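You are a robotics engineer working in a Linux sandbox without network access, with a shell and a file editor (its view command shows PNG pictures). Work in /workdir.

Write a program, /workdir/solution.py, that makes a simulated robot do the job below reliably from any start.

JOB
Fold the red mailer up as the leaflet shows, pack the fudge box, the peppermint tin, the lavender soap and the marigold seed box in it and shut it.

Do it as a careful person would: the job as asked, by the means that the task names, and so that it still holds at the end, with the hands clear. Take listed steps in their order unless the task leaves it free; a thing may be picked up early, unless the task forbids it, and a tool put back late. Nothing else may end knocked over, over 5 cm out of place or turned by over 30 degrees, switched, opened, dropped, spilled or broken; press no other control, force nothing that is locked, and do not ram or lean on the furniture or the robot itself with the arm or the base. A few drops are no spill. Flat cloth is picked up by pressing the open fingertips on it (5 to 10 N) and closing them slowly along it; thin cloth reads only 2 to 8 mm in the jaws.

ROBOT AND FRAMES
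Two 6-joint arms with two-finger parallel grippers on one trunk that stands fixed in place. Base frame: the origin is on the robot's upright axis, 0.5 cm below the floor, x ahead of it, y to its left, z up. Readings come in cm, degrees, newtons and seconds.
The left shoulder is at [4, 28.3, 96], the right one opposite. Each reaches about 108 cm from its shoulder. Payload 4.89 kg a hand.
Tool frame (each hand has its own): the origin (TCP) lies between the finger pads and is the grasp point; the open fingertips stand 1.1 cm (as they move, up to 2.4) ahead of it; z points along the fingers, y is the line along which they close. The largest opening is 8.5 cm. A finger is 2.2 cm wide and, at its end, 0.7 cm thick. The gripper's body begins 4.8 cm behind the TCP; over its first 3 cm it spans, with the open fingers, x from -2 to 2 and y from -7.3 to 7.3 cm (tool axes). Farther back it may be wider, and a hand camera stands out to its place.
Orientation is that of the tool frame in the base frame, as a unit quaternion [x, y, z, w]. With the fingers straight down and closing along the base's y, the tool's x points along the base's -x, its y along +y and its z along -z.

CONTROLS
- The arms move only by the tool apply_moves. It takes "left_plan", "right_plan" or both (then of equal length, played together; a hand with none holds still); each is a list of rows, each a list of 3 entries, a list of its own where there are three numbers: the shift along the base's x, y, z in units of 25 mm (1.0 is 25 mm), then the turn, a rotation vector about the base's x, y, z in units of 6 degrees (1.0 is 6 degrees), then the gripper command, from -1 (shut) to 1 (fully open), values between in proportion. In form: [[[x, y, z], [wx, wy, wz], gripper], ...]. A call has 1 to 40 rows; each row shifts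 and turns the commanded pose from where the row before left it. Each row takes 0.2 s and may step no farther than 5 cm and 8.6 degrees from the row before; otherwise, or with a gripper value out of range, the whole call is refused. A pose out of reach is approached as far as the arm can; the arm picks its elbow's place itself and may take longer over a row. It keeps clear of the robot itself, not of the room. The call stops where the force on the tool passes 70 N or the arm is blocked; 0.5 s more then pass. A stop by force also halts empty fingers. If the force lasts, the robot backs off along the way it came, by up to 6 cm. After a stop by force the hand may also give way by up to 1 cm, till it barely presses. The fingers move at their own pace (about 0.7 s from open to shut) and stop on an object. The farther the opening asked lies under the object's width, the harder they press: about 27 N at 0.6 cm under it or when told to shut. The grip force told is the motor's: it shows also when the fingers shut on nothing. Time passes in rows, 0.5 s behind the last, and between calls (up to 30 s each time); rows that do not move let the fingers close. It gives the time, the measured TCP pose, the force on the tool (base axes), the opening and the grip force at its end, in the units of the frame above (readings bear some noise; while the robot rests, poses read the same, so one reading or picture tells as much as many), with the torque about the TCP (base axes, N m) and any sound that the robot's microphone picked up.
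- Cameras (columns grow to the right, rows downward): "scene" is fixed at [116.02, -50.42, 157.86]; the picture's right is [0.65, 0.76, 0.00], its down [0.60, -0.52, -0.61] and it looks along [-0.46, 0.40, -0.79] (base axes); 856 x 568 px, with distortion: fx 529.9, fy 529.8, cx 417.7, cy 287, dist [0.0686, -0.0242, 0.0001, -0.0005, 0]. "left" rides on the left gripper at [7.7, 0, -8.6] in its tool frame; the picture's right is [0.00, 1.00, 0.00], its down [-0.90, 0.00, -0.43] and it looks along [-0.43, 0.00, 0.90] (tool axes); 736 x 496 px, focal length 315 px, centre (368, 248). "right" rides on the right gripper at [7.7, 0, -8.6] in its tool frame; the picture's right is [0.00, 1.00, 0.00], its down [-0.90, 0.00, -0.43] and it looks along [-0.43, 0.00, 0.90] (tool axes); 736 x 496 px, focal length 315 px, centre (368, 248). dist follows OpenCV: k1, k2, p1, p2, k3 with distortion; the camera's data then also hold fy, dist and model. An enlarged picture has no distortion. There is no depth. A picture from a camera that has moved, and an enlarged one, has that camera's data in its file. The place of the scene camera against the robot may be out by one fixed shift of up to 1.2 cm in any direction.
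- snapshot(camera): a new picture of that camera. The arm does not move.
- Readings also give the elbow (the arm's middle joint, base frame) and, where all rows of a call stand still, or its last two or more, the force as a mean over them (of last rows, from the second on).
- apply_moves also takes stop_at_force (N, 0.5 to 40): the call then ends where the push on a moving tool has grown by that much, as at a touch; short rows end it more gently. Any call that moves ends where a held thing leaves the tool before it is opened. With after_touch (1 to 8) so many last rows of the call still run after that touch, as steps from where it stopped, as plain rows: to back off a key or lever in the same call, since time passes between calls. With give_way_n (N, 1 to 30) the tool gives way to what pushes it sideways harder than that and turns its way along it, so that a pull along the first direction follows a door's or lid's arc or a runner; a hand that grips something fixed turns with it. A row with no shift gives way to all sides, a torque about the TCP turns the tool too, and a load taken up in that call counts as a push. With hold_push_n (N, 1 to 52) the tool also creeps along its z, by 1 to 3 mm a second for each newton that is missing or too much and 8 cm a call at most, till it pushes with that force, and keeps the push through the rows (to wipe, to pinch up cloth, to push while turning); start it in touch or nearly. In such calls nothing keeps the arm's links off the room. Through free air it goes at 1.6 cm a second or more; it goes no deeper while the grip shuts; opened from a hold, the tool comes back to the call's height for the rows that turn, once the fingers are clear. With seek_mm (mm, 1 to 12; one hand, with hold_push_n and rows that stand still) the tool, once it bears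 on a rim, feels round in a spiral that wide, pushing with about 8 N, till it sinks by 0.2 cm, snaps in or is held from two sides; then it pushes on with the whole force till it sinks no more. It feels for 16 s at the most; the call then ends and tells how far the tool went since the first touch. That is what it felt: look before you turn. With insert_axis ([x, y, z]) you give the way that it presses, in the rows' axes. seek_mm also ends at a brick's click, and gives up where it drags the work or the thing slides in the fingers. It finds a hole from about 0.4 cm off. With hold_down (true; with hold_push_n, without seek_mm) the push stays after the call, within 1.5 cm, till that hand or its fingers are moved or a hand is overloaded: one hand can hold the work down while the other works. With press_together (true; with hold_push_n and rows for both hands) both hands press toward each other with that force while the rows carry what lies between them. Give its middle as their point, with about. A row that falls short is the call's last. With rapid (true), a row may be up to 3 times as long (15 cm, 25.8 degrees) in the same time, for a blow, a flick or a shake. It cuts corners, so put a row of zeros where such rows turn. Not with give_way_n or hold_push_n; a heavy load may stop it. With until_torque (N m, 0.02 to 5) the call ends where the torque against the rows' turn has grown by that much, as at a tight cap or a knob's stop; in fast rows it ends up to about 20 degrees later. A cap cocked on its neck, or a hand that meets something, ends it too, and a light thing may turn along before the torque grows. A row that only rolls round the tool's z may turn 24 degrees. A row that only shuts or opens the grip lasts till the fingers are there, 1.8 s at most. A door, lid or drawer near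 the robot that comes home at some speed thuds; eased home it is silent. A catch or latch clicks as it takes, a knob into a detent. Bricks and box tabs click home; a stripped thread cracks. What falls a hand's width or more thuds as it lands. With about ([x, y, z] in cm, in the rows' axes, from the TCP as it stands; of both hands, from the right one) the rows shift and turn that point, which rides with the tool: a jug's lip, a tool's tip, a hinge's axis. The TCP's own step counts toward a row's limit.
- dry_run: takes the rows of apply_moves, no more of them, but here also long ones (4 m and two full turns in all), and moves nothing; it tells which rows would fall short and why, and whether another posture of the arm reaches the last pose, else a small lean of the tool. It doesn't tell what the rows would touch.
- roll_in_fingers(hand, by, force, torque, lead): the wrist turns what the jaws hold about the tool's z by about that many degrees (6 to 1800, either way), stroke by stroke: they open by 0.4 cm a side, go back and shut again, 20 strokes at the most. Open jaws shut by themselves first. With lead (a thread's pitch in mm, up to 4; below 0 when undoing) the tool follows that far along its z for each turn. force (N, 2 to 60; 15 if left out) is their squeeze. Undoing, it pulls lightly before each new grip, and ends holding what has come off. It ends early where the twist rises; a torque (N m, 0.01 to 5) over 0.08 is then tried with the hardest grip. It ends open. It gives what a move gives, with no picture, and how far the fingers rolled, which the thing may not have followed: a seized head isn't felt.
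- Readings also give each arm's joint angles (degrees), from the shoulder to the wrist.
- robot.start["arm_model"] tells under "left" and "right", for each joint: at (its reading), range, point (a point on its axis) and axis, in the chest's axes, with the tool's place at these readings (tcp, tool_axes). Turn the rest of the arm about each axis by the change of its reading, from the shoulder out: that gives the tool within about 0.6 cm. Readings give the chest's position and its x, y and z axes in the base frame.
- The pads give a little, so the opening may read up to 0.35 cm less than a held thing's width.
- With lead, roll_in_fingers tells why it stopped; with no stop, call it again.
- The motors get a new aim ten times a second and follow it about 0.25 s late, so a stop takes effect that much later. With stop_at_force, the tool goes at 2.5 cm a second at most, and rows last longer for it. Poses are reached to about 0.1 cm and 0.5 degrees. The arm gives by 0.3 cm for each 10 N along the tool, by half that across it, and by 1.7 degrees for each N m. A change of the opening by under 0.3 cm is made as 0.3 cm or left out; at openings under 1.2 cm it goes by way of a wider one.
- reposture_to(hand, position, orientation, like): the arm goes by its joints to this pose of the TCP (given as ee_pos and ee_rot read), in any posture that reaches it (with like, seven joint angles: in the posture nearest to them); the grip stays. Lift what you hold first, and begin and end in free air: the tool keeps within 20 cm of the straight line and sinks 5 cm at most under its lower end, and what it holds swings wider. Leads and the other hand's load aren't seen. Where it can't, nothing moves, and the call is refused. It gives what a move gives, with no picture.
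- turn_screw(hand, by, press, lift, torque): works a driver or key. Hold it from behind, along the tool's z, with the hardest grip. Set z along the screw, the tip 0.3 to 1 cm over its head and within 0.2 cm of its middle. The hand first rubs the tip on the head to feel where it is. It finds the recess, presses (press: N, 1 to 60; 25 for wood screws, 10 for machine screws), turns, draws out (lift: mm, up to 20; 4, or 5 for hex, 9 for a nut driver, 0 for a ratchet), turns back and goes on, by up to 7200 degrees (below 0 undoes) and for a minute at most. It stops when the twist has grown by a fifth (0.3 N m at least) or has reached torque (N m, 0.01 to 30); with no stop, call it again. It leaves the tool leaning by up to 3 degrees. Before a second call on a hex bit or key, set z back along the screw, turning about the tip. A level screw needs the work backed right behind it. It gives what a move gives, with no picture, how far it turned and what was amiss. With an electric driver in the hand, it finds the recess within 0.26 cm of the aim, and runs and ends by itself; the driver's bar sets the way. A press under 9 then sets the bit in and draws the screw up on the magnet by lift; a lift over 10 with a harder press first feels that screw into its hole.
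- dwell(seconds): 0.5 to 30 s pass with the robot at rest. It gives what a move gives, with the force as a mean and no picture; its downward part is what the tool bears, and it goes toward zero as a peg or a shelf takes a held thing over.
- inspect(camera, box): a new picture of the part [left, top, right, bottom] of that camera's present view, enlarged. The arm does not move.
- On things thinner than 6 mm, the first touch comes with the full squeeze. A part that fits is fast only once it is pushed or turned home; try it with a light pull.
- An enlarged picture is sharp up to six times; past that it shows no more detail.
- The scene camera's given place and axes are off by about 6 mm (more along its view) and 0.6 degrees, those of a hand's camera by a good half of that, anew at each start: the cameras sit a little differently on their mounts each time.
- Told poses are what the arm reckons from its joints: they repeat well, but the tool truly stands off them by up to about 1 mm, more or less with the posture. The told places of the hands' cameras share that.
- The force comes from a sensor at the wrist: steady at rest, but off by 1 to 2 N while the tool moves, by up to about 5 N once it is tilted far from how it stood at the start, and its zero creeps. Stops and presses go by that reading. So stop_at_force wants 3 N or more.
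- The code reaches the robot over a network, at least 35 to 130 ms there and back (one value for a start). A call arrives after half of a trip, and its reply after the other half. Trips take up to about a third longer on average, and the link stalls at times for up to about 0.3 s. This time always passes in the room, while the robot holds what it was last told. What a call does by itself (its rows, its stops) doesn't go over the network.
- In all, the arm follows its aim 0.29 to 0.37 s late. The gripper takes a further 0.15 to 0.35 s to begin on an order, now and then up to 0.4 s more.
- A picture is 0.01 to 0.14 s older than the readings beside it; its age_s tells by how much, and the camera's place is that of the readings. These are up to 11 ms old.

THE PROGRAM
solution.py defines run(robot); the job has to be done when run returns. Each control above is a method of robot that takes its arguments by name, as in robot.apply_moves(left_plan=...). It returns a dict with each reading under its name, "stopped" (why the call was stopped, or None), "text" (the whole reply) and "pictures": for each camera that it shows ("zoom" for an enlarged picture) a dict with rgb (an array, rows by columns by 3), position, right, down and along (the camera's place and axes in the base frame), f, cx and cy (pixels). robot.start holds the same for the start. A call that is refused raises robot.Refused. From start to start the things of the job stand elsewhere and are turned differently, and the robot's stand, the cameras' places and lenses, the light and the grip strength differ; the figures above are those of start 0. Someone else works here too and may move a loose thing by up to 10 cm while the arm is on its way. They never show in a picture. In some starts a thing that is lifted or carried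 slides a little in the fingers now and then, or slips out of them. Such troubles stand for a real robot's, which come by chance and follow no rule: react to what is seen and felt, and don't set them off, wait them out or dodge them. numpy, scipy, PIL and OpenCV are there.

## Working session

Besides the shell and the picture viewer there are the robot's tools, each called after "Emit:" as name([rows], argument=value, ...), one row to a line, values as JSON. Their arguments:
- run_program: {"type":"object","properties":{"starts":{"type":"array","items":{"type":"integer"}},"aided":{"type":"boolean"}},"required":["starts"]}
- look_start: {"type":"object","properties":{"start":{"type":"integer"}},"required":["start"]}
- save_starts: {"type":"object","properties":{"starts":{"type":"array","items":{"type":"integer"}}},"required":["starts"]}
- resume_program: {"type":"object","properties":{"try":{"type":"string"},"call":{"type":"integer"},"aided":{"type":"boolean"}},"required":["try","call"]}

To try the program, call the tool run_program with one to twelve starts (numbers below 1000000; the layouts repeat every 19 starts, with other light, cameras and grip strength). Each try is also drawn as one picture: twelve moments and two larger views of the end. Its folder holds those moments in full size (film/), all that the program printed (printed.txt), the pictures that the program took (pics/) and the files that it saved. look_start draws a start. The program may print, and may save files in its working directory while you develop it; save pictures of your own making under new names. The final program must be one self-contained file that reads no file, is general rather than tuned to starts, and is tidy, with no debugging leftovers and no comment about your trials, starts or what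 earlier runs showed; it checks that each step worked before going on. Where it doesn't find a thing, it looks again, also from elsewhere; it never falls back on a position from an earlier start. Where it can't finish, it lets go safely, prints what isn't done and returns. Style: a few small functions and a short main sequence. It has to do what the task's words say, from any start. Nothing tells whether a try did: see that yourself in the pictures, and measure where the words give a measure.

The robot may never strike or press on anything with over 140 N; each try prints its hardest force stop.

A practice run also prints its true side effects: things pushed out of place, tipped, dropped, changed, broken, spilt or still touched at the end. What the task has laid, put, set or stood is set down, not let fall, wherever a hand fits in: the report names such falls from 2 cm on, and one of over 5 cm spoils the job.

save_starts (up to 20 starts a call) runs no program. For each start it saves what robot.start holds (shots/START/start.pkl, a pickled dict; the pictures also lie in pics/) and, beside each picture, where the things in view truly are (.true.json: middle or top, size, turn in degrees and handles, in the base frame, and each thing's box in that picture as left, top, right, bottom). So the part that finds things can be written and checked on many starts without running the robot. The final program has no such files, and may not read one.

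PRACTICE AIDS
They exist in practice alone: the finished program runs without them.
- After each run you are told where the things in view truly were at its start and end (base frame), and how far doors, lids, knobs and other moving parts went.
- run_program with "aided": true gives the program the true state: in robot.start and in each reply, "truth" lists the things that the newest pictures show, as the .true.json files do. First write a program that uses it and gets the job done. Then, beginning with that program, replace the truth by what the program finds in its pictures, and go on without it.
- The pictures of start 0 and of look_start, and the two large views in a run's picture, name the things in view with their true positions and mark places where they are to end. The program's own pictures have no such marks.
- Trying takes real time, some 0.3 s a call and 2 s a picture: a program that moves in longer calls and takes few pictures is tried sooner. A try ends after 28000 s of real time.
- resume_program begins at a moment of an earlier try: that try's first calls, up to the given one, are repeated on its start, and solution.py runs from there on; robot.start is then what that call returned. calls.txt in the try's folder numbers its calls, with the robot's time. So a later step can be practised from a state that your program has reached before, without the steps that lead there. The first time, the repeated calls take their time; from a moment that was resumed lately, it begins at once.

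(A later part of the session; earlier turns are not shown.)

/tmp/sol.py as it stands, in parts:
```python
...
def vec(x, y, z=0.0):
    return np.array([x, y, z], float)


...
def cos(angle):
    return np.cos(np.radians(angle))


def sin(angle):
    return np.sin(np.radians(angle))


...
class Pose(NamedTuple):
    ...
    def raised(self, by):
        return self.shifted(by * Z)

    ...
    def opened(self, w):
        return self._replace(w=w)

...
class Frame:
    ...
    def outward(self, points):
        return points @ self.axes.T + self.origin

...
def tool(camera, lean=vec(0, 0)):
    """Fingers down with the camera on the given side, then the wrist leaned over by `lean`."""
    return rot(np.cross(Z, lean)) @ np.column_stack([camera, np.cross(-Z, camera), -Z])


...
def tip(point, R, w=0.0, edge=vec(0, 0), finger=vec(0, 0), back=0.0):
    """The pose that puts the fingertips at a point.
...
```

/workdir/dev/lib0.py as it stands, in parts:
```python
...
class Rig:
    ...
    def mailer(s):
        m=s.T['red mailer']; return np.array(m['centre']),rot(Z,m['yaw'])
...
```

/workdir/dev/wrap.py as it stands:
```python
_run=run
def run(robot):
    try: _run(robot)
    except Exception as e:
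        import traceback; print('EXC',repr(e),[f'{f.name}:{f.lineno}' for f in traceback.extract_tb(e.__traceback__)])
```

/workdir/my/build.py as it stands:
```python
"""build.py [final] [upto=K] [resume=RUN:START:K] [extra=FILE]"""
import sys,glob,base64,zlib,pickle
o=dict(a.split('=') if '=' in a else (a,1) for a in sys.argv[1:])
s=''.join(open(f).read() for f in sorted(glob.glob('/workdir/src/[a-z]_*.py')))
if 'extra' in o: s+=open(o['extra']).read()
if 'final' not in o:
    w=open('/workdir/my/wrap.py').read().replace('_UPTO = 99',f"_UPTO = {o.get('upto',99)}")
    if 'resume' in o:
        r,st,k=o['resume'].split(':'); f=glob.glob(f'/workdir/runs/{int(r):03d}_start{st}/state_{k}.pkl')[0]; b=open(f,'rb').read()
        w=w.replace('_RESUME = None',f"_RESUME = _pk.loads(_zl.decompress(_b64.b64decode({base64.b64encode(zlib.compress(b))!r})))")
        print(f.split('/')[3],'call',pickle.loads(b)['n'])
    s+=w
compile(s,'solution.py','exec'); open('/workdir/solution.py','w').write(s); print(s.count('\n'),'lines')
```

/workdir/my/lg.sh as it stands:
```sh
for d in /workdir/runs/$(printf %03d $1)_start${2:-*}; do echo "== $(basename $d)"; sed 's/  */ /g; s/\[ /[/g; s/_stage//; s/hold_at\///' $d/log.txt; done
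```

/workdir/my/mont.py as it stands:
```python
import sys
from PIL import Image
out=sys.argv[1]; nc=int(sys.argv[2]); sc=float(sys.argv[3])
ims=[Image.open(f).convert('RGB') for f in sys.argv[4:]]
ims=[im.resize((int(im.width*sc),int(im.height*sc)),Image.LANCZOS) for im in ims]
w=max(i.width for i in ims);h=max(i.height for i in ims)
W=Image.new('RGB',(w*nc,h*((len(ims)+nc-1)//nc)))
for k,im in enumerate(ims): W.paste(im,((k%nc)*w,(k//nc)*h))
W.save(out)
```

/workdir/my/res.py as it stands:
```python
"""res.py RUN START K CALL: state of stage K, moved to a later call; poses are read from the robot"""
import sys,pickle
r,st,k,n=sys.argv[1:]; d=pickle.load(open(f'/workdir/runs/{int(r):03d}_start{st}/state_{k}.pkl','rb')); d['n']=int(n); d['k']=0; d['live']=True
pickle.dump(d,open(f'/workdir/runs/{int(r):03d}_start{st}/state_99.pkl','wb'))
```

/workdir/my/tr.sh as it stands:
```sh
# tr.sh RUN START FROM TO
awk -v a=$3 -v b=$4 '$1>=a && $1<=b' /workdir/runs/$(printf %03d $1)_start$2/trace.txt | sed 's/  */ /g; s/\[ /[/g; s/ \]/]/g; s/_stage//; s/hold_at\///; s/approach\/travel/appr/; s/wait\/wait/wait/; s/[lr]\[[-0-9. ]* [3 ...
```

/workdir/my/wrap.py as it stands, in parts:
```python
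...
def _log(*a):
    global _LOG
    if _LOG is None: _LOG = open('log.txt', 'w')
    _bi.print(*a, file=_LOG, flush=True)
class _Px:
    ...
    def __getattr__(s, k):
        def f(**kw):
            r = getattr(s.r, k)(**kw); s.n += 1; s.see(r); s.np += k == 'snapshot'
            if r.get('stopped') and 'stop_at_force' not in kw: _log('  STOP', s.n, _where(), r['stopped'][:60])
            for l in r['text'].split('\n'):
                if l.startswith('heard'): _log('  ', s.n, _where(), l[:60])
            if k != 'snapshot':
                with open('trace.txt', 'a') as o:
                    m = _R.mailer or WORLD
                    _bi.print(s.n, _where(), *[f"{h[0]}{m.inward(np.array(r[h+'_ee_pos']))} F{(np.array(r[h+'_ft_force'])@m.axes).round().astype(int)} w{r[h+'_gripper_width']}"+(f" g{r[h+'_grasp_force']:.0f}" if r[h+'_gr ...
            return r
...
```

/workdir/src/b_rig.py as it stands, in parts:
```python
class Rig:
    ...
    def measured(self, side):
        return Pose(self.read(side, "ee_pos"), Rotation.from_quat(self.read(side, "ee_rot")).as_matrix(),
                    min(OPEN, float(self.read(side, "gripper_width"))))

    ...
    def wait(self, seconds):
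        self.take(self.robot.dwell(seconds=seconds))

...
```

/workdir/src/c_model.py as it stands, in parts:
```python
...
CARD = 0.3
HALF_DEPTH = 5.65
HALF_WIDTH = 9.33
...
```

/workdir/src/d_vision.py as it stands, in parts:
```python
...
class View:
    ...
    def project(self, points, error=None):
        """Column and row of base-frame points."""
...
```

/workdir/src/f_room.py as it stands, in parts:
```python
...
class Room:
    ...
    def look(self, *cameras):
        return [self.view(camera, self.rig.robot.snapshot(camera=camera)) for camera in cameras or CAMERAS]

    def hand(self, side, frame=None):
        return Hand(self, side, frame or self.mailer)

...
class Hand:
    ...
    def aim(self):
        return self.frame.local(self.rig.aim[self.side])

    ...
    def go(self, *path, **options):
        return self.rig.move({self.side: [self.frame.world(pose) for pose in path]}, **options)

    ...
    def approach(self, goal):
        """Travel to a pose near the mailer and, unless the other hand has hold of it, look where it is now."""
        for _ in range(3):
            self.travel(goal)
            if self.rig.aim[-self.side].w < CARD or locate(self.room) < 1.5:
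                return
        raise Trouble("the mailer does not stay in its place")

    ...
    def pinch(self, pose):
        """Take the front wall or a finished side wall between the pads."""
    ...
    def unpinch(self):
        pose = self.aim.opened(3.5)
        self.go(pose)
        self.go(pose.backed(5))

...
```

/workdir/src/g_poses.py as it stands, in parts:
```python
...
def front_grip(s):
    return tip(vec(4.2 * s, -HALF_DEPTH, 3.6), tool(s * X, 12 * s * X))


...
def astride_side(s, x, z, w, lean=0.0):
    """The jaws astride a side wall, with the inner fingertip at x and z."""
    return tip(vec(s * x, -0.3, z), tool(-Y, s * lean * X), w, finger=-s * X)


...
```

Emit:
resume_program(try="043_start7", call=284, aided=true)

```text
start 7: the program ran to its end; ended at 558 s after 12 calls; force stops 0; side effects: gift box front is still touched; gift box right side is still touched; gift box right inner is still touched; picture: runs/044_start7/film.png
truly, at the start (base frame, cm): red mailer middle [63.4, -5.1, 75.0], turned -36.0 degrees; fudge box middle [33.6, -14.4, 75.8], turned -28.0 degrees; red mailer inside top [63.6, -4.8, 75.2], turned -36.0 degrees; peppermint tin middle [39.4, -3.9, 75.7], turned 94.0 degrees; lavender soap middle [104.2, -13.9, 75.9], turned 93.0 degrees; marigold seed box middle [96.8, 5.4, 75.8], turned 174.0 degrees; red mailer left lid wing middle [65.1, 15.2, 75.0], turned to 0.0 degrees (shut 90.0, open 0.0); red mailer left back ear middle [59.2, 8.6, 75.0], turned to 0.0 degrees (shut 90.0, open 0.0); red mailer left wall top middle [50.5, 4.2, 75.0], turned to 0.0 degrees (shut 90.0, open 0.0); red mailer left inner wall middle [47.7, 6.3, 75.0], turned to 0.0 degrees (shut 90.0, open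 0.0); red mailer left outer wall middle [53.3, 2.2, 75.0], turned to -0.0 degrees (shut 90.0, open 0.0); mailer leaflet middle [75.9, 33.2, 88.2], turned 0.0 degrees; red mailer lid middle [73.6, 9.0, 75.0], turned to -0.0 degrees (shut 90.0, open 0.0); red mailer back wall middle [68.6, 2.0, 75.0], turned to -0.0 degrees (shut 90.0, open 0.0); red mailer tuck flap middle [78.5, 15.7, 75.0], turned to -0.0 degrees (shut 90.0, open 0.0); red mailer front wall middle [58.3, -12.2, 75.0], turned to 0.0 degrees (shut 90.0, open 0.0)
truly, at the end (base frame, cm): red mailer middle [57.9, 0.3, 75.2], turned -61.0 degrees; fudge box middle [33.6, -14.4, 75.8], turned -28.0 degrees; red mailer inside top [58.3, 0.5, 75.3], turned -61.0 degrees; peppermint tin middle [88.0, -3.0, 75.7], turned 152.0 degrees; lavender soap middle [104.2, -13.9, 75.9], turned 93.0 degrees; marigold seed box middle [96.8, 5.4, 75.8], turned 174.0 degrees; red mailer right outer wall middle [62.4, -7.9, 78.4], turned to 90.0 degrees (shut 90.0, open 0.0); red mailer right inner wall middle [62.1, -7.3, 78.6], turned to 108.9 degrees (shut 90.0, open 0.0); red mailer right front ear middle [59.6, -9.1, 78.2], turned to 89.6 degrees (shut 90.0, open 0.0); red mailer right wall top middle [62.2, -7.6, 81.6], turned to 71.2 degrees (shut 90.0, open 0.0); red mailer front wall middle [53.0, -2.5, 78.2], turned to 90.3 degrees (shut 90.0, open 0.0); red mailer left front ear middle [50.8, 6.6, 78.1], turned to 91.2 degrees (shut 90.0, open 0.0); red mailer left outer wall middle [52.2, 10.5, 77.3], turned to 42.8 degrees (shut 90.0, open 0.0); red mailer left back ear middle [56.2, 9.8, 78.2], turned to 85.9 degrees (shut 90.0, open 0.0); red mailer back wall middle [62.9, 3.1, 78.4], turned to 89.2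 degrees (shut 90.0, open 0.0); red mailer right lid wing middle [67.9, -6.1, 87.1], turned to 0.1 degrees (shut 90.0, open 0.0)
truly, parts that move: red mailer left lid wing turns from 90 (shut) to 0 (open) degrees: 0 at the start, 0 to 0.1 on the way, 0.1 at the end; red mailer left back ear turns from 90 (shut) to 0 (open) degrees: 0 at the start, -57.5 to 148.5 on the way, 85.9 at the end; red mailer left wall top turns from 90 (shut) to 0 (open) degrees: 0 at the start, 0 to 12.9 on the way, 1.3 at the end; red mailer left inner wall turns from 90 (shut) to 0 (open) degrees: 0 at the start, 0 to 12 on the way, 1.3 at the end; red mailer left outer wall turns from 90 (shut) to 0 (open) degrees: -0 at the start, -0 to 86.3 on the way, 42.8 at the end; red mailer lid turns from 90 (shut) to 0 (open) degrees: -0 at the start, -10.4 to 8.5 on the way, 1.2 at the end; red mailer back wall turns from 90 (shut) to 0 (open) degrees: -0 at the start, -0 to 155.9 on the way, 89.2 at the end; red mailer tuck flap turns from 90 (shut) to 0 (open) degrees: -0 at the start, -0 to 2 on the way, 1 at the end
```

```bash
cd /workdir && sh my/lg.sh 44 | cut -c1-220; sh my/tr.sh 44 7 0 999 | cut -c1-170
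```

```text
== 044_start7
#0 e call 289 t=546
END 296 t=558 bw=89 fw=90 lbe=86 lfe=91 low=43 rbe=89 rfe=90 riw=109 row=90 rwt=71
291 exp l[-4.5 -5.8 5.8] F[0 -1 8] w0.27 g23 r[8.2 -0.3 3.] F[-1 0 3] w3.38 e[0 0 0] 0 bw=89 fw=90 lbe=86 lfe=91 low=43 rbe=89 rfe=90 riw=62 row=89 rwt=98
292 exp l[-4.4 -5.8 5.9] F[4 -1 11] w0.27 g23 r[8.8 -0.4 3.2] F[-7 -1 0] w2.01 g21 e[3 -1 1] 0 tilt1 riw=92 rwt=78
293 exp/wait l[-4.4 -5.8 5.9] F[3 -1 10] w0.27 g23 r[8.9 -0.4 3.2] F[-5 -2 0] w1.71 g22 e[3 -1 1] 0 riw=99 rwt=74
294 exp/wait l[-4.4 -5.8 5.9] F[3 -1 12] w0.27 g23 r[9. -0.4 3.2] F[-4 -1 1] w1.6 g20 e[3 -1 1] 0 riw=101
295 exp/wait l[-4.4 -5.8 5.9] F[3 0 10] w0.27 g23 r[9. -0.4 3.2] F[-3 -1 -1] w1.52 g17 e[2 0 1] 0 riw=103 rwt=71
296 exp/wait l[-4.5 -5.8 5.9] F[0 0 11] w0.27 g23 r[9.1 -0.3 3.2] F[3 0 -3] w0.91 g28 e[1 0 2] 0 tilt1 riw=109
```

```bash
cd /workdir && python3 my/res.py 43 0 7 348; cat > /tmp/x5.py <<'E'
def zoom(room,tag,c=vec(6,3,10),r=75):
    v=room.look('scene')[0] if not hasattr(room,'sv') else room.sv; room.sv=v
    u=v.project(room.mailer.outward(c)); p=room.rig.robot.inspect(camera='scene',box=[int(u[0]-r),int(u[1]-r),int(u[0]+r),int(u[1]+r)])['pictures']['zoom']['rgb']
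    q=room.rig.robot.snapshot(camera='left')['pictures']['left']['rgb']; w=room.rig.robot.snapshot(camera='right')['pictures']['right']['rgb']
    cv2.imwrite(f'z{tag}.png',np.vstack([cv2.resize(np.uint8(p),(500,500)),cv2.resize(np.uint8(w),(500,337))])[:,:,::-1])
def exp(room):
    s=1; hand=room.hand(s); radius=11
    def behind(angle, reach=radius):
        return astride_side(s, HALF_WIDTH + 1.2 + reach * cos(angle), CARD / 2 + reach * sin(angle), 4.3, 15)
    hand.approach(behind(35, 15))
    hand.go(*map(behind, (35, 50, 65)), step=2); zoom(room,0)
    hand.go(*map(behind, (80, 90)), step=2); zoom(room,1)
    over = ((8.5, 11, 4.3, 15), (6.8, 9.5, 4, 20), (6.5, 8.2, 3.8, 20), (6.4, 7, 3.8, 15), (6.4, 5, 3.4, 5), (6.4, 1.5, 3.4, 0))
    for k,(x,z,w,lean) in enumerate(over):
        hand.go(astride_side(s, x, min(z, radius), w, lean), step=0.5, stop_at_force=30); zoom(room,k+2)
def stages(): yield 'e', exp, {}
def rest(*a): pass
E
python3 my/build.py resume=43:0:99 extra=/tmp/x5.py
```

```text
043_start0 call 348
1878 lines
```

Emit:
resume_program(try="043_start0", call=348, aided=true)

```text
start 0: the program ran to its end; ended at 638 s after 10 calls; force stops 0; side effects: gift box front is still touched; gift box right inner is still touched; picture: runs/045_start0/film.png
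truly, at the start (base frame, cm): red mailer middle [69.3, -11.0, 74.7], turned -24.0 degrees; fudge box middle [27.6, -10.3, 75.5], turned 25.0 degrees; red mailer inside top [69.5, -10.7, 74.8], turned -24.0 degrees; peppermint tin middle [47.9, 10.3, 75.4], turned 142.0 degrees; lavender soap middle [107.8, -23.0, 75.6], turned -62.0 degrees; marigold seed box middle [97.4, -13.9, 75.5], turned -35.0 degrees; mailer leaflet middle [69.9, 28.2, 87.8], turned -7.0 degrees; red mailer front wall middle [65.7, -19.0, 74.7], turned to 0.0 degrees (shut 90.0, open 0.0); red mailer right front ear middle [76.2, -23.7, 74.7], turned to -0.0 degrees (shut 90.0, open 0.0); red mailer left front ear middle [55.3, -14.1, 74.7], turned to -0.0 degrees (shut 90.0, open 0.0); red mailer left lid wing middle [67.0, 9.2, 74.7], turned to 0.0 degrees (shut 90.0, open 0.0); red mailer left back ear middle [62.5, 1.6, 74.7], turned to 0.0 degrees (shut 90.0, open 0.0); red mailer right outer wall middle [80.7, -16.2, 74.7], turned to -0.0 degrees (shut 90.0, open 0.0); red mailer tuck flap middle [80.0, 12.4, 74.7], turned to -0.0 degrees (shut 90.0, open 0.0); red mailer left outer wall middle [57.9, -5.8, 74.7], turned to -0.0 degrees (shut 90.0, open 0.0); red mailer right wall top middle [83.9, -17.6, 74.7], turned to 0.0 degrees (shut 90.0, open 0.0)
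truly, at the end (base frame, cm): red mailer middle [54.7, -4.3, 74.7], turned -54.0 degrees; fudge box middle [27.6, -10.3, 75.5], turned 25.0 degrees; red mailer inside top [55.0, -4.1, 74.8], turned -54.0 degrees; peppermint tin middle [81.9, 1.1, 75.4], turned 152.0 degrees; lavender soap middle [107.8, -23.0, 75.6], turned -62.0 degrees; marigold seed box middle [97.4, -13.9, 75.5], turned -35.0 degrees; red mailer front wall middle [50.1, -7.6, 77.8], turned to 89.9 degrees (shut 90.0, open 0.0); red mailer right inner wall middle [62.4, -15.0, 84.0], turned to 1.8 degrees (shut 90.0, open 0.0); red mailer left front ear middle [46.9, 1.1, 77.7], turned to 92.4 degrees (shut 90.0, open 0.0); red mailer right wall top middle [61.7, -14.1, 80.7], turned to 2.1 degrees (shut 90.0, open 0.0); red mailer right lid wing middle [64.9, -9.9, 86.5], turned to 0.1 degrees (shut 90.0, open 0.0); red mailer left outer wall middle [47.9, 5.2, 76.9], turned to 43.7 degrees (shut 90.0, open 0.0); red mailer left back ear middle [51.8, 4.9, 77.6], turned to 87.9 degrees (shut 90.0, open 0.0); red mailer left wall top middle [46.4, 7.2, 79.3], turned to 1.3 degrees (shut 90.0, open 0.0); red mailer right outer wall middle [60.9, -12.9, 77.6], turned to 65.8 degrees (shut 90.0, open 0.0); red mailer back wall middle [59.1, -1.1, 77.8], turned to 92.2 degrees (shut 90.0, open 0.0)
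truly, parts that move: red mailer front wall turns from 90 (shut) to 0 (open) degrees: 0 at the start, 0 to 154.6 on the way, 89.9 at the end; red mailer right front ear turns from 90 (shut) to 0 (open) degrees: -0 at the start, -57.2 to 161 on the way, 92.5 at the end; red mailer left front ear turns from 90 (shut) to 0 (open) degrees: -0 at the start, -57.2 to 159.4 on the way, 92.4 at the end; red mailer left lid wing turns from 90 (shut) to 0 (open) degrees: 0 at the start, 0 to 0.2 on the way, 0.1 at the end; red mailer left back ear turns from 90 (shut) to 0 (open) degrees: 0 at the start, -50.8 to 148.3 on the way, 87.9 at the end; red mailer right outer wall turns from 90 (shut) to 0 (open) degrees: -0 at the start, -0.1 to 86.1 on the way, 65.8 at the end; red mailer tuck flap turns from 90 (shut) to 0 (open) degrees: -0 at the start, -0 to 1.9 on the way, 1 at the end; red mailer left outer wall turns from 90 (shut) to 0 (open) degrees: -0 at the start, -0 to 86 on the way, 43.7 at the end
```

```bash
cd /workdir && sh my/lg.sh 45 | cut -c1-220; sh my/tr.sh 45 0 0 999 | sed 's/l\[[-0-9. ]*\] F\([^w]*\)w0.[0-9]* g[0-9]*/L\1/' | grep -v zoom | cut -c1-170; python3 my/mont.py /tmp/m.png 4 0.8 runs/045_start0/z[0-7].png
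```

```text
== 045_start0
#0 e call 353 t=630
EXC KeyError('left_ee_pos') ['run:1876', 'run:1758', 'carry_out:1744', 'g:1851', 'exp:1773', 'zoom:1765', 'f:1809']
END 358 t=637 bw=92 fw=90 lbe=88 lfe=92 low=44 rfe=92 row=66 rwt=2
354 exp/appr L[0 -1 9]  r[25.5 -0.3 10.4] F[-1 0 0] w4.31 e[0 0 1] 0 bw=92 fw=90 lbe=88 lfe=92 low=44 rfe=92
355 appr/wait L[0 -1 11]  r[25.5 -0.3 10.4] F[-1 0 0] w4.31 e[0 0 1] 0 
356 exp L[0 -1 10]  r[17.9 -0.3 11.7] F[0 0 0] w4.31 e[0 0 1] 0 row=66 rwt=2Traceback (most recent call last):
  File "/workdir/my/mont.py", line 4, in <module>
    ims=[Image.open(f).convert('RGB') for f in sys.argv[4:]]
         ~~~~~~~~~~^^^
    fp = builtins.open(filename, "rb")
FileNotFoundError: [Errno 2] No such file or directory: 'runs/045_start0/z[0-7].png'
```

View /tmp/m.png

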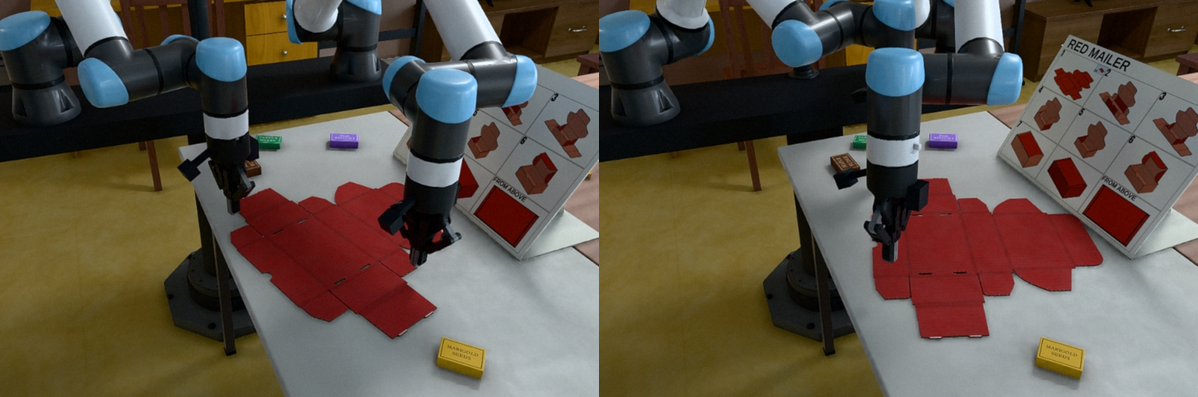

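```bash
cd /workdir && sed -i "s/if k != 'snapshot':/if k not in ('snapshot', 'inspect'):/" my/wrap.py && rm /tmp/m.png && python3 my/build.py resume=43:0:99 extra=/tmp/x5.py
```

```text
043_start0 call 348
1878 lines
```

Emit:
resume_program(try="043_start0", call=348, aided=true)

```text
start 0: the program ran to its end; ended at 652 s after 40 calls; force stops 0; side effects: gift box front is still touched; gift box right inner is still touched; picture: runs/046_start0/film.png
truly, at the start (base frame, cm): red mailer middle [69.3, -11.0, 74.7], turned -24.0 degrees; fudge box middle [27.6, -10.3, 75.5], turned 25.0 degrees; red mailer inside top [69.5, -10.7, 74.8], turned -24.0 degrees; peppermint tin middle [47.9, 10.3, 75.4], turned 142.0 degrees; lavender soap middle [107.8, -23.0, 75.6], turned -62.0 degrees; marigold seed box middle [97.4, -13.9, 75.5], turned -35.0 degrees; mailer leaflet middle [69.9, 28.2, 87.8], turned -7.0 degrees; red mailer front wall middle [65.7, -19.0, 74.7], turned to 0.0 degrees (shut 90.0, open 0.0); red mailer right front ear middle [76.2, -23.7, 74.7], turned to -0.0 degrees (shut 90.0, open 0.0); red mailer left front ear middle [55.3, -14.1, 74.7], turned to -0.0 degrees (shut 90.0, open 0.0); red mailer left lid wing middle [67.0, 9.2, 74.7], turned to 0.0 degrees (shut 90.0, open 0.0); red mailer left back ear middle [62.5, 1.6, 74.7], turned to 0.0 degrees (shut 90.0, open 0.0); red mailer right outer wall middle [80.7, -16.2, 74.7], turned to -0.0 degrees (shut 90.0, open 0.0); red mailer tuck flap middle [80.0, 12.4, 74.7], turned to -0.0 degrees (shut 90.0, open 0.0); red mailer left outer wall middle [57.9, -5.8, 74.7], turned to -0.0 degrees (shut 90.0, open 0.0); red mailer right wall top middle [83.9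, -17.6, 74.7], turned to 0.0 degrees (shut 90.0, open 0.0)
truly, at the end (base frame, cm): red mailer middle [54.6, -4.2, 74.7], turned -54.0 degrees; fudge box middle [27.6, -10.3, 75.5], turned 25.0 degrees; red mailer inside top [54.9, -3.9, 74.8], turned -54.0 degrees; peppermint tin middle [81.9, 1.1, 75.4], turned 152.0 degrees; lavender soap middle [107.8, -23.0, 75.6], turned -62.0 degrees; marigold seed box middle [97.4, -13.9, 75.5], turned -35.0 degrees; red mailer right inner wall middle [59.1, -10.3, 78.5], turned to 98.2 degrees (shut 90.0, open 0.0); red mailer right outer wall middle [60.1, -11.8, 77.8], turned to 88.9 degrees (shut 90.0, open 0.0); red mailer right front ear middle [57.3, -13.2, 77.7], turned to 92.5 degrees (shut 90.0, open 0.0); red mailer right wall top middle [60.0, -11.6, 81.2], turned to 58.9 degrees (shut 90.0, open 0.0); red mailer right back ear middle [63.0, -9.3, 78.1], turned to 89.2 degrees (shut 90.0, open 0.0); red mailer front wall middle [50.0, -7.5, 77.8], turned to 89.9 degrees (shut 90.0, open 0.0); red mailer left front ear middle [46.8, 1.2, 77.7], turned to 92.4 degrees (shut 90.0, open 0.0); red mailer left outer wall middle [47.8, 5.2, 76.9], turned to 43.7 degrees (shut 90.0, open 0.0); red mailer back wall middle [59.7, -0.5, 77.8], turned to 79.1 degrees (shut 90.0, open 0.0); red mailer left back ear middle [52.3, 5.5, 78.1], turned to 85.5 degrees (shut 90.0, open 0.0)
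truly, parts that move: red mailer front wall turns from 90 (shut) to 0 (open) degrees: 0 at the start, 0 to 90 on the way, 89.9 at the end; red mailer right front ear turns from 90 (shut) to 0 (open) degrees: -0 at the start, -0 to 92.5 on the way, 92.5 at the end; red mailer left front ear turns from 90 (shut) to 0 (open) degrees: -0 at the start, -0 to 92.4 on the way, 92.4 at the end; red mailer left lid wing turns from 90 (shut) to 0 (open) degrees: 0 at the start, 0 to 0.1 on the way, 0.1 at the end; red mailer left back ear turns from 90 (shut) to 0 (open) degrees: 0 at the start, 0 to 87.9 on the way, 85.5 at the end; red mailer right outer wall turns from 90 (shut) to 0 (open) degrees: -0 at the start, -0 to 90.5 on the way, 88.9 at the end; red mailer tuck flap turns from 90 (shut) to 0 (open) degrees: -0 at the start, -0 to -0 on the way, -0 at the end; red mailer left outer wall turns from 90 (shut) to 0 (open) degrees: -0 at the start, -0 to 43.7 on the way, 43.7 at the end
```

```bash
cd /workdir && sh my/lg.sh 46 | cut -c1-220; sh my/tr.sh 46 0 0 999 | sed 's/l\[[-0-9. ]*\] F\([^w]*\)w0.[0-9]* g[0-9]*/L\1/' | grep -v zoom | cut -c1-170; python3 my/mont.py /tmp/m.png 4 0.8 runs/046_start0/z[0-7].png
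```

```text
== 046_start0
#0 e call 353 t=630
END 388 t=651 bw=79 fw=90 lbe=86 lfe=92 low=44 rbe=89 rfe=92 riw=98 rlw=8 row=89 rwt=59
354 exp/appr L[1 -1 10]  r[25.5 -0.3 10.4] F[-1 0 0] w4.31 e[0 0 1] 0 bw=92 fw=90 lbe=88 lfe=92 low=44 rfe=92
355 appr/wait L[0 -1 8]  r[25.5 -0.3 10.4] F[-1 0 0] w4.31 e[0 0 1] 0 
356 exp L[0 -1 9]  r[17.8 -0.3 11.7] F[0 1 0] w4.31 e[0 0 1] 0 row=66 rwt=2
361 exp L[-2 -1 9]  r[13.2 -0.3 12.7] F[0 0 0] w4.31 e[-2 0 1] 0 lbe=86 rbe=88 riw=5 rlw=8 row=84 rwt=6
365 exp L[-3 -1 10]  r[11.1 -0.3 12.6] F[1 -1 0] w4.31 e[-2 0 1] 0 rbe=90 riw=8 row=90 rwt=10
369 exp L[-3 -1 7]  r[9.5 -0.3 11.] F[1 0 3] w4.03 e[-1 0 1] 0 riw=14 rwt=30
373 exp L[-3 -1 9]  r[9. -0.3 9.9] F[-1 0 3] w3.75 g1 e[-1 0 1] 0 rbe=93 rwt=48
377 exp L[-3 -1 6]  r[8.8 -0.3 8.9] F[-1 0 4] w3.75 g1 e[-1 0 1] 0 riw=18 rwt=65
381 exp L[-1 -1 7]  r[8.3 -0.4 7.3] F[-1 0 5] w3.47 g1 e[-1 0 1] 0 rbe=96 riw=60
385 exp L[-1 -1 7]  r[8.1 -0.4 3.9] F[-2 0 2] w3.47 e[-1 0 1] 0 bw=79 rbe=89 riw=98 rwt=59
```

View /tmp/m.png

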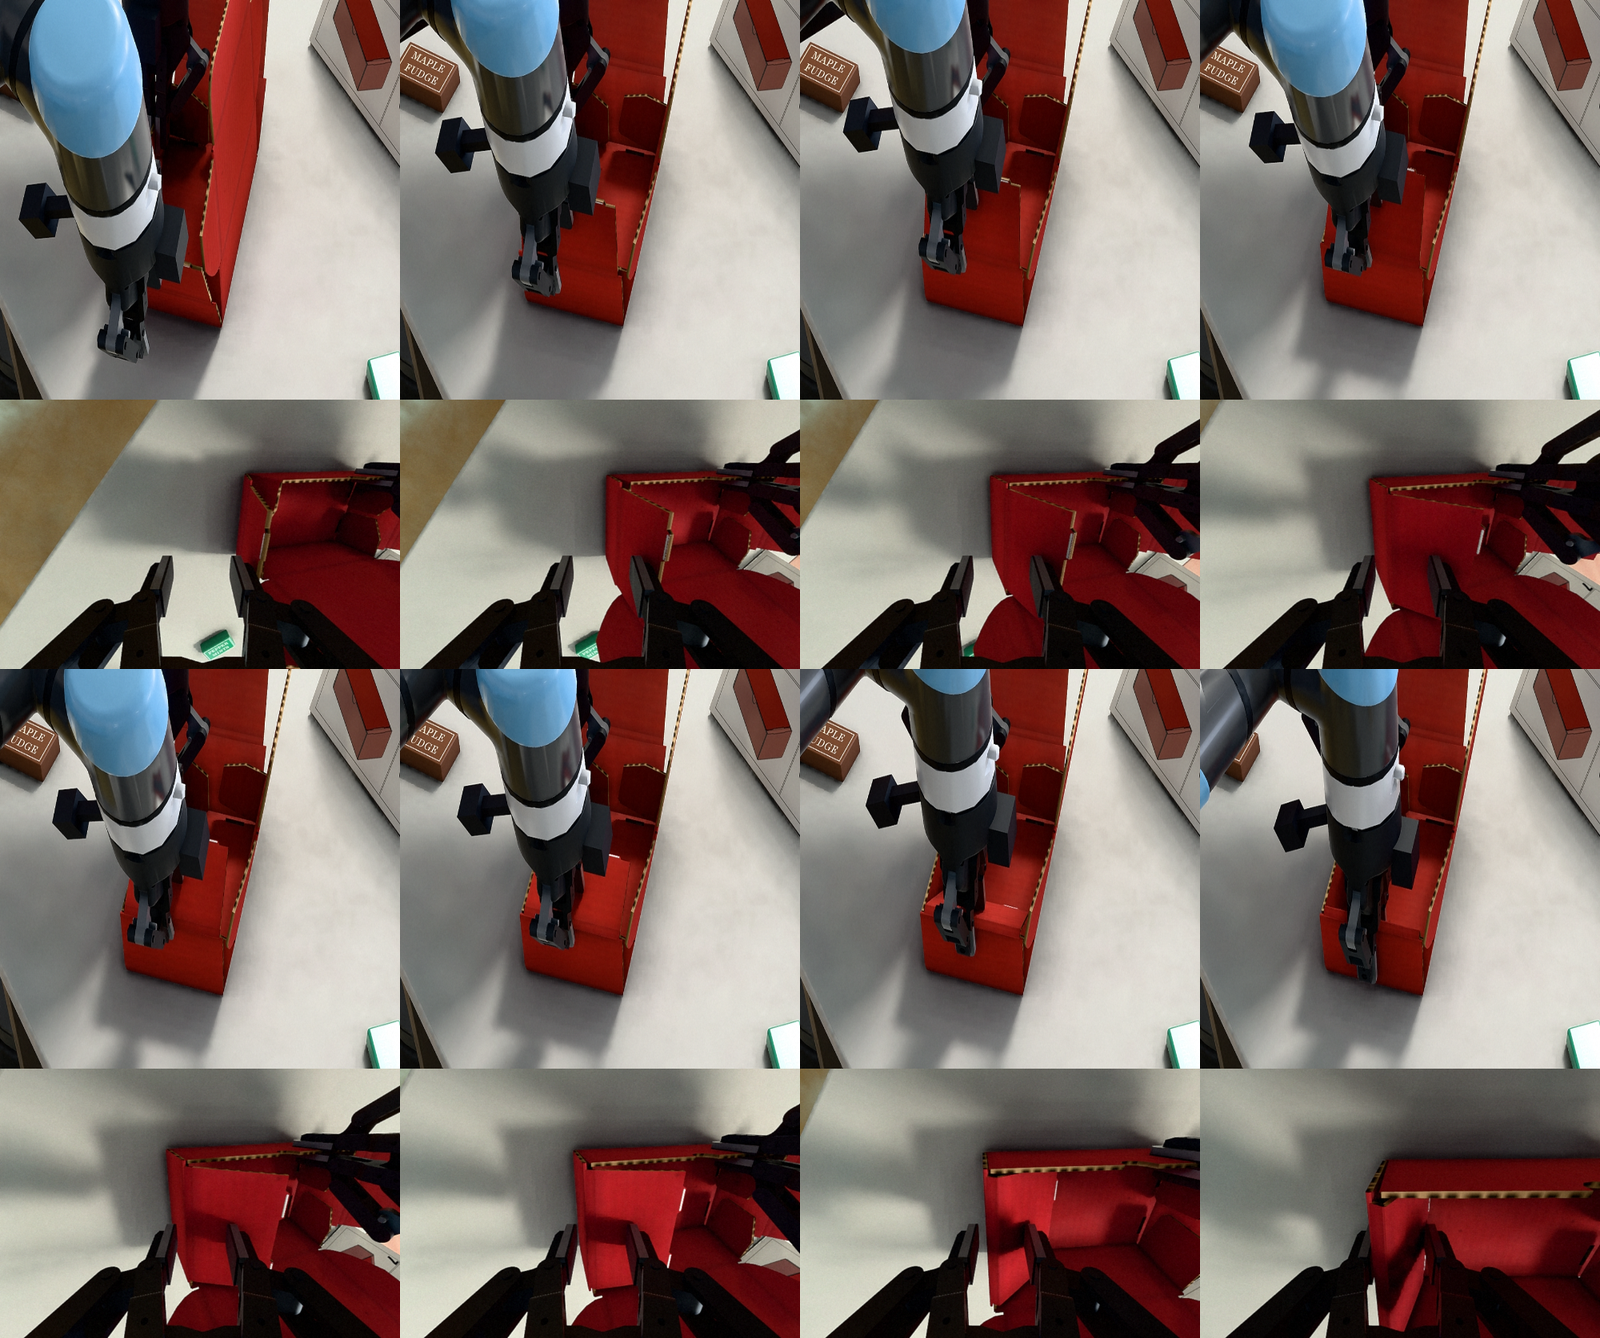

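```bash
cd /workdir && cat > /tmp/x3.py <<'E'
def exp(room):
    s=-1; hand=room.hand(s)
    for tag,pose in (('std',front_grip(s)),('upright',tip(vec(4.2 * s, -HALF_DEPTH, 3.6), tool(s * X))),('high',front_grip(s).raised(1.2))):
        hand.pinch(pose)
        for dz in (0,-.15,-.3,-.45,-.6,-1):
            hand.go(pose.raised(dz)); F=[];P=[]
            for _ in range(14):
                hand.wait(.5); F.append(hand.force); P.append(hand.measured.p)
                if room.rig.reading['stopped']: room.rig.aim[s]=room.rig.measured(s).opened(0); hand.go(pose.raised(dz))
            _log('G',tag,dz,np.mean(F,0),np.std(F,0),10*np.ptp(P,axis=0))
        hand.unpinch()
def stages(): yield 'e', exp, {}
E
python3 my/build.py resume=43:5:5 extra=/tmp/x3.py
```

```text
043_start5 call 229
1873 lines
```

Emit:
resume_program(try="043_start5", call=229, aided=true)

```text
start 5: the program ran to its end; ended at 448 s after 2 calls; force stops 1, the hardest at 70 N; side effects: none; picture: runs/047_start5/film.png
truly, at the start (base frame, cm): red mailer middle [73.9, -4.4, 74.7], turned 18.0 degrees; fudge box middle [42.8, 13.9, 75.6], turned -149.0 degrees; red mailer inside top [73.8, -4.0, 74.8], turned 18.0 degrees; peppermint tin middle [44.3, 0.2, 75.5], turned 156.0 degrees; lavender soap middle [102.8, -14.0, 75.5], turned 33.0 degrees; marigold seed box middle [101.2, -5.8, 75.5], turned -26.0 degrees; mailer leaflet middle [68.5, 36.1, 87.8], turned -1.0 degrees; red mailer tuck flap middle [65.9, 20.1, 74.7], turned to -0.0 degrees (shut 90.0, open 0.0); red mailer lid middle [68.5, 12.2, 74.7], turned to -0.0 degrees (shut 90.0, open 0.0); red mailer right lid wing middle [78.4, 15.5, 74.7], turned to 0.0 degrees (shut 90.0, open 0.0); red mailer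 left front ear middle [65.7, -16.2, 74.7], turned to -0.0 degrees (shut 90.0, open 0.0); red mailer left lid wing middle [58.4, 9.0, 74.7], turned to 0.0 degrees (shut 90.0, open 0.0); red mailer back wall middle [71.1, 4.0, 74.7], turned to -0.0 degrees (shut 90.0, open 0.0); red mailer right back ear middle [82.1, 7.5, 74.7], turned to 0.0 degrees (shut 90.0, open 0.0); red mailer front wall middle [76.6, -12.7, 74.7], turned to 0.0 degrees (shut 90.0, open 0.0); red mailer left outer wall middle [62.0, -8.3, 74.7], turned to -0.0 degrees (shut 90.0, open 0.0)
truly, at the end (base frame, cm): red mailer middle [60.1, -2.4, 74.7], turned -54.0 degrees; fudge box middle [35.8, -12.8, 75.6], turned -61.0 degrees; red mailer inside top [60.4, -2.1, 74.8], turned -54.0 degrees; peppermint tin middle [85.9, 10.9, 75.5], turned 159.0 degrees; lavender soap middle [102.8, -14.0, 75.5], turned 33.0 degrees; marigold seed box middle [101.2, -5.8, 75.5], turned -26.0 degrees; mailer leaflet middle [68.5, 36.1, 87.8], turned -1.0 degrees; red mailer left lid wing middle [61.0, 11.4, 86.0], turned to 0.2 degrees (shut 90.0, open 0.0); black piano key middle [65.8, 62.3, 75.9], turned -90.0 degrees
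truly, parts that move: red mailer tuck flap turns from 90 (shut) to 0 (open) degrees: -0 at the start, -0 to 2.2 on the way, 0.9 at the end; red mailer lid turns from 90 (shut) to 0 (open) degrees: -0 at the start, -16.7 to 14.9 on the way, -0.1 at the end; red mailer right lid wing turns from 90 (shut) to 0 (open) degrees: 0 at the start, 0 to 0.5 on the way, 0.2 at the end; red mailer left front ear turns from 90 (shut) to 0 (open) degrees: -0 at the start, -57.4 to 162.3 on the way, 93.7 at the end; red mailer left lid wing turns from 90 (shut) to 0 (open) degrees: 0 at the start, 0 to 0.2 on the way, 0.2 at the end; red mailer back wall turns from 90 (shut) to 0 (open) degrees: -0 at the start, -0 to 159.5 on the way, 73.9 at the end; red mailer right back ear turns from 90 (shut) to 0 (open) degrees: 0 at the start, -69.3 to 145.6 on the way, 82.8 at the end; red mailer front wall turns from 90 (shut) to 0 (open) degrees: 0 at the start, 0 to 154.7 on the way, 88.5 at the end
```

```bash
cd /workdir && sh my/lg.sh 47 | cut -c1-120
```

```text
== 047_start5
END 231 t=447 
```

```bash
cd /workdir && python3 my/res.py 43 5 5 229 && python3 my/build.py resume=43:5:99 extra=/tmp/x3.py
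```

```text
043_start5 call 229
1873 lines
```

Emit:
resume_program(try="043_start5", call=229, aided=true)

```text
start 5: the program ran to its end; ended at 1011 s after 500 calls; force stops 11, the hardest at 70 N; side effects: none; picture: runs/048_start5/film.png
truly, at the start (base frame, cm): red mailer middle [73.9, -4.4, 74.7], turned 18.0 degrees; fudge box middle [42.8, 13.9, 75.6], turned -149.0 degrees; red mailer inside top [73.8, -4.0, 74.8], turned 18.0 degrees; peppermint tin middle [44.3, 0.2, 75.5], turned 156.0 degrees; lavender soap middle [102.8, -14.0, 75.5], turned 33.0 degrees; marigold seed box middle [101.2, -5.8, 75.5], turned -26.0 degrees; mailer leaflet middle [68.5, 36.1, 87.8], turned -1.0 degrees; red mailer tuck flap middle [65.9, 20.1, 74.7], turned to -0.0 degrees (shut 90.0, open 0.0); red mailer lid middle [68.5, 12.2, 74.7], turned to -0.0 degrees (shut 90.0, open 0.0); red mailer right lid wing middle [78.4, 15.5, 74.7], turned to 0.0 degrees (shut 90.0, open 0.0); red mailer left front ear middle [65.7, -16.2, 74.7], turned to -0.0 degrees (shut 90.0, open 0.0); red mailer left lid wing middle [58.4, 9.0, 74.7], turned to 0.0 degrees (shut 90.0, open 0.0); red mailer back wall middle [71.1, 4.0, 74.7], turned to -0.0 degrees (shut 90.0, open 0.0); red mailer right back ear middle [82.1, 7.5, 74.7], turned to 0.0 degrees (shut 90.0, open 0.0); red mailer front wall middle [76.6, -12.7, 74.7], turned to 0.0 degrees (shut 90.0, open 0.0); red mailer left outer wall middle [62.0, -8.3, 74.7], turned to -0.0 degrees (shut 90.0, open 0.0)
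truly, at the end (base frame, cm): red mailer middle [59.8, -2.1, 74.7], turned -54.0 degrees; fudge box middle [35.8, -12.8, 75.6], turned -61.0 degrees; red mailer inside top [60.2, -1.8, 74.8], turned -54.0 degrees; peppermint tin middle [85.9, 10.9, 75.5], turned 159.0 degrees; lavender soap middle [102.8, -14.0, 75.5], turned 33.0 degrees; marigold seed box middle [101.2, -5.8, 75.5], turned -26.0 degrees; mailer leaflet middle [68.5, 36.1, 87.8], turned -1.0 degrees; red mailer left lid wing middle [60.2, 11.2, 86.2], turned to 0.2 degrees (shut 90.0, open 0.0); black piano key middle [65.8, 62.3, 75.9], turned -90.0 degrees
truly, parts that move: red mailer tuck flap turns from 90 (shut) to 0 (open) degrees: -0 at the start, -0 to 0.9 on the way, 0.8 at the end; red mailer lid turns from 90 (shut) to 0 (open) degrees: -0 at the start, -1.9 to -0 on the way, -1.8 at the end; red mailer right lid wing turns from 90 (shut) to 0 (open) degrees: 0 at the start, 0 to 0 on the way, 0 at the end; red mailer left front ear turns from 90 (shut) to 0 (open) degrees: -0 at the start, -0 to 93.7 on the way, 93 at the end; red mailer left lid wing turns from 90 (shut) to 0 (open) degrees: 0 at the start, 0 to 0.2 on the way, 0.2 at the end; red mailer back wall turns from 90 (shut) to 0 (open) degrees: -0 at the start, -0 to 79.8 on the way, 79 at the end; red mailer right back ear turns from 90 (shut) to 0 (open) degrees: 0 at the start, 0 to 82.5 on the way, 82.2 at the end; red mailer front wall turns from 90 (shut) to 0 (open) degrees: 0 at the start, 0 to 90.2 on the way, 88.5 at the end
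```

```bash
cd /workdir && sh my/lg.sh 48 | cut -c1-120
```

```text
== 048_start5
#0 e call 234 t=447
 loc 239 p6 pinch 0.2 n416 e[-1 0 1] -0 bw=74 fw=88 lbe=82 lfe=94 rfe=93
G std 0 [0.3 0.7 1.2] [0.3 0.3 0.2] [0. 0.1 0. ]
G std -0.15 [1. 0.2 5.9] [1.8 0.5 2. ] [0.6 0.2 0.1]
G std -0.3 [1.8 0.2 8.5] [2.3 0.9 3.9] [0.6 0.2 0.6]
G std -0.45 [-3.6 -0.4 13.3] [5.5 0.9 5.5] [0.8 0.3 0.3]
G std -0.6 [-2.3 -0.2 15. ] [5.4 1.4 7.4] [0.7 0.3 0.9]
 STOP 318 exp/wait/wait stopped (left hand): the force on the tool passed its limit 
 STOP 320 exp/wait/wait stopped (left hand): the force on the tool passed its limit 
G std -1 [-0.7 -0.2 5.5] [1.5 0.6 7.8] [1.9 0.4 0.8]
 loc 340 p9 pinch 0.1 n446 e[-2 -1 1] -0 bw=79 rbe=82
G upright 0 [0.5 0.2 1. ] [0.4 0.1 0.2] [0. 0. 0.]
G upright -0.15 [-0.1 -0.1 4.3] [1.3 0.4 2. ] [0.4 0.2 0.3]
G upright -0.3 [-3.9 -0.5 12.1] [3.7 1.1 8.4] [1.3 0.4 0.4]
G upright -0.45 [-5.7 -0.4 11.9] [3.9 0.6 2.9] [1.5 0.4 0.7]
 STOP 406 exp/wait/wait stopped (left hand): the force on the tool passed its limit 
 STOP 416 exp/wait/wait stopped (left hand): the force on the tool passed its limit 
G upright -0.6 [-7.5 -0.5 13.6] [4.8 0.7 6.6] [1.5 0.8 0.9]
 STOP 420 exp stopped in row 1 (left hand): the force on the tool passed i
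 TROUBLE 420 an arm was held up: stopped in row 1 (left hand): the force on the tool passed its limit at 70 N (the readi
#0 e call 424 t=666
 loc 429 p12 pinch 0.1 n400 e[-2 0 1] -0 
G std 0 [0.1 0.5 1.7] [0.3 0.2 0.2] [0. 0. 0.]
G std -0.15 [0.1 0.1 4.3] [1.7 0.5 1.5] [0.5 0.1 0.1]
G std -0.3 [-3.3 -0.2 10.3] [3.4 0.9 4.7] [1.3 0.6 0.3]
 STOP 482 exp/wait/wait stopped (left hand): the force on the tool passed its limit 
G std -0.45 [-6.1 -0.6 14.6] [3.5 1. 6.5] [1.1 1.3 0.3]
G std -0.6 [-0.6 0. 5.6] [3.3 0.7 8.1] [0.6 0.5 0.2]
G std -1 [-1.3 -0.2 11.9] [4.9 1. 5.7] [1.4 0.2 0.4]
 loc 529 p15 pinch 0.3 n407 e[-1 0 1] 0 
G upright 0 [0.2 0.8 1.4] [0.3 0.3 0.2] [0.1 0.1 0.1]
G upright -0.15 [-0.8 -0.1 4.1] [1.6 0.5 3.4] [0.4 0.1 0.2]
G upright -0.3 [-3.5 -0.7 11.9] [4.1 0.8 6.2] [1.8 0.3 0.4]
G upright -0.45 [-7. -0.7 14.5] [3.4 0.8 6.5] [0.9 0.2 0.7]
 STOP 594 exp/wait/wait stopped (left hand): the force on the tool passed its limit 
 STOP 598 exp/wait/wait stopped (left hand): the force on the tool passed its limit 
G upright -0.6 [-6. -0.6 13.4] [3.9 0.6 4. ] [1.2 1.2 0.8]
 STOP 610 exp/wait/wait stopped (left hand): the force on the tool passed its limit 
 STOP 623 exp/wait/wait stopped (left hand): the force on the tool passed its limit 
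G upright -1 [-3.5 0.1 14.1] [4.7 0.8 7.1] [1.9 0.3 1.4]
 loc 632 p18 pinch 0.2 n423 e[-1 -1 1] 0 
G high 0 [-0.2 0. 1.4] [0.4 0.1 0.2] [0. 0. 0.]
G high -0.15 [0.2 0. 3.4] [0.8 0.3 0.9] [0.5 0.1 0.3]
G high -0.3 [-1.2 -0.1 9.1] [2.9 0.8 4.3] [1.2 0.3 0.3]
G high -0.45 [-5.8 -0.5 14.8] [3.9 0.8 5.9] [1. 0.1 0.4]
 STOP 696 exp/wait/wait stopped (left hand): the force on the tool passed its limit 
G high -0.6 [-5.1 0.1 12.2] [4.8 0.8 5.8] [1.9 0.8 0.5]
G high -1 [-2.4 -0. 19.3] [3.8 0.9 5.7] [0.7 0.2 0.9]
END 729 t=1011 bw=79 fw=88 lbe=81 lfe=93 rbe=82 rfe=93
```

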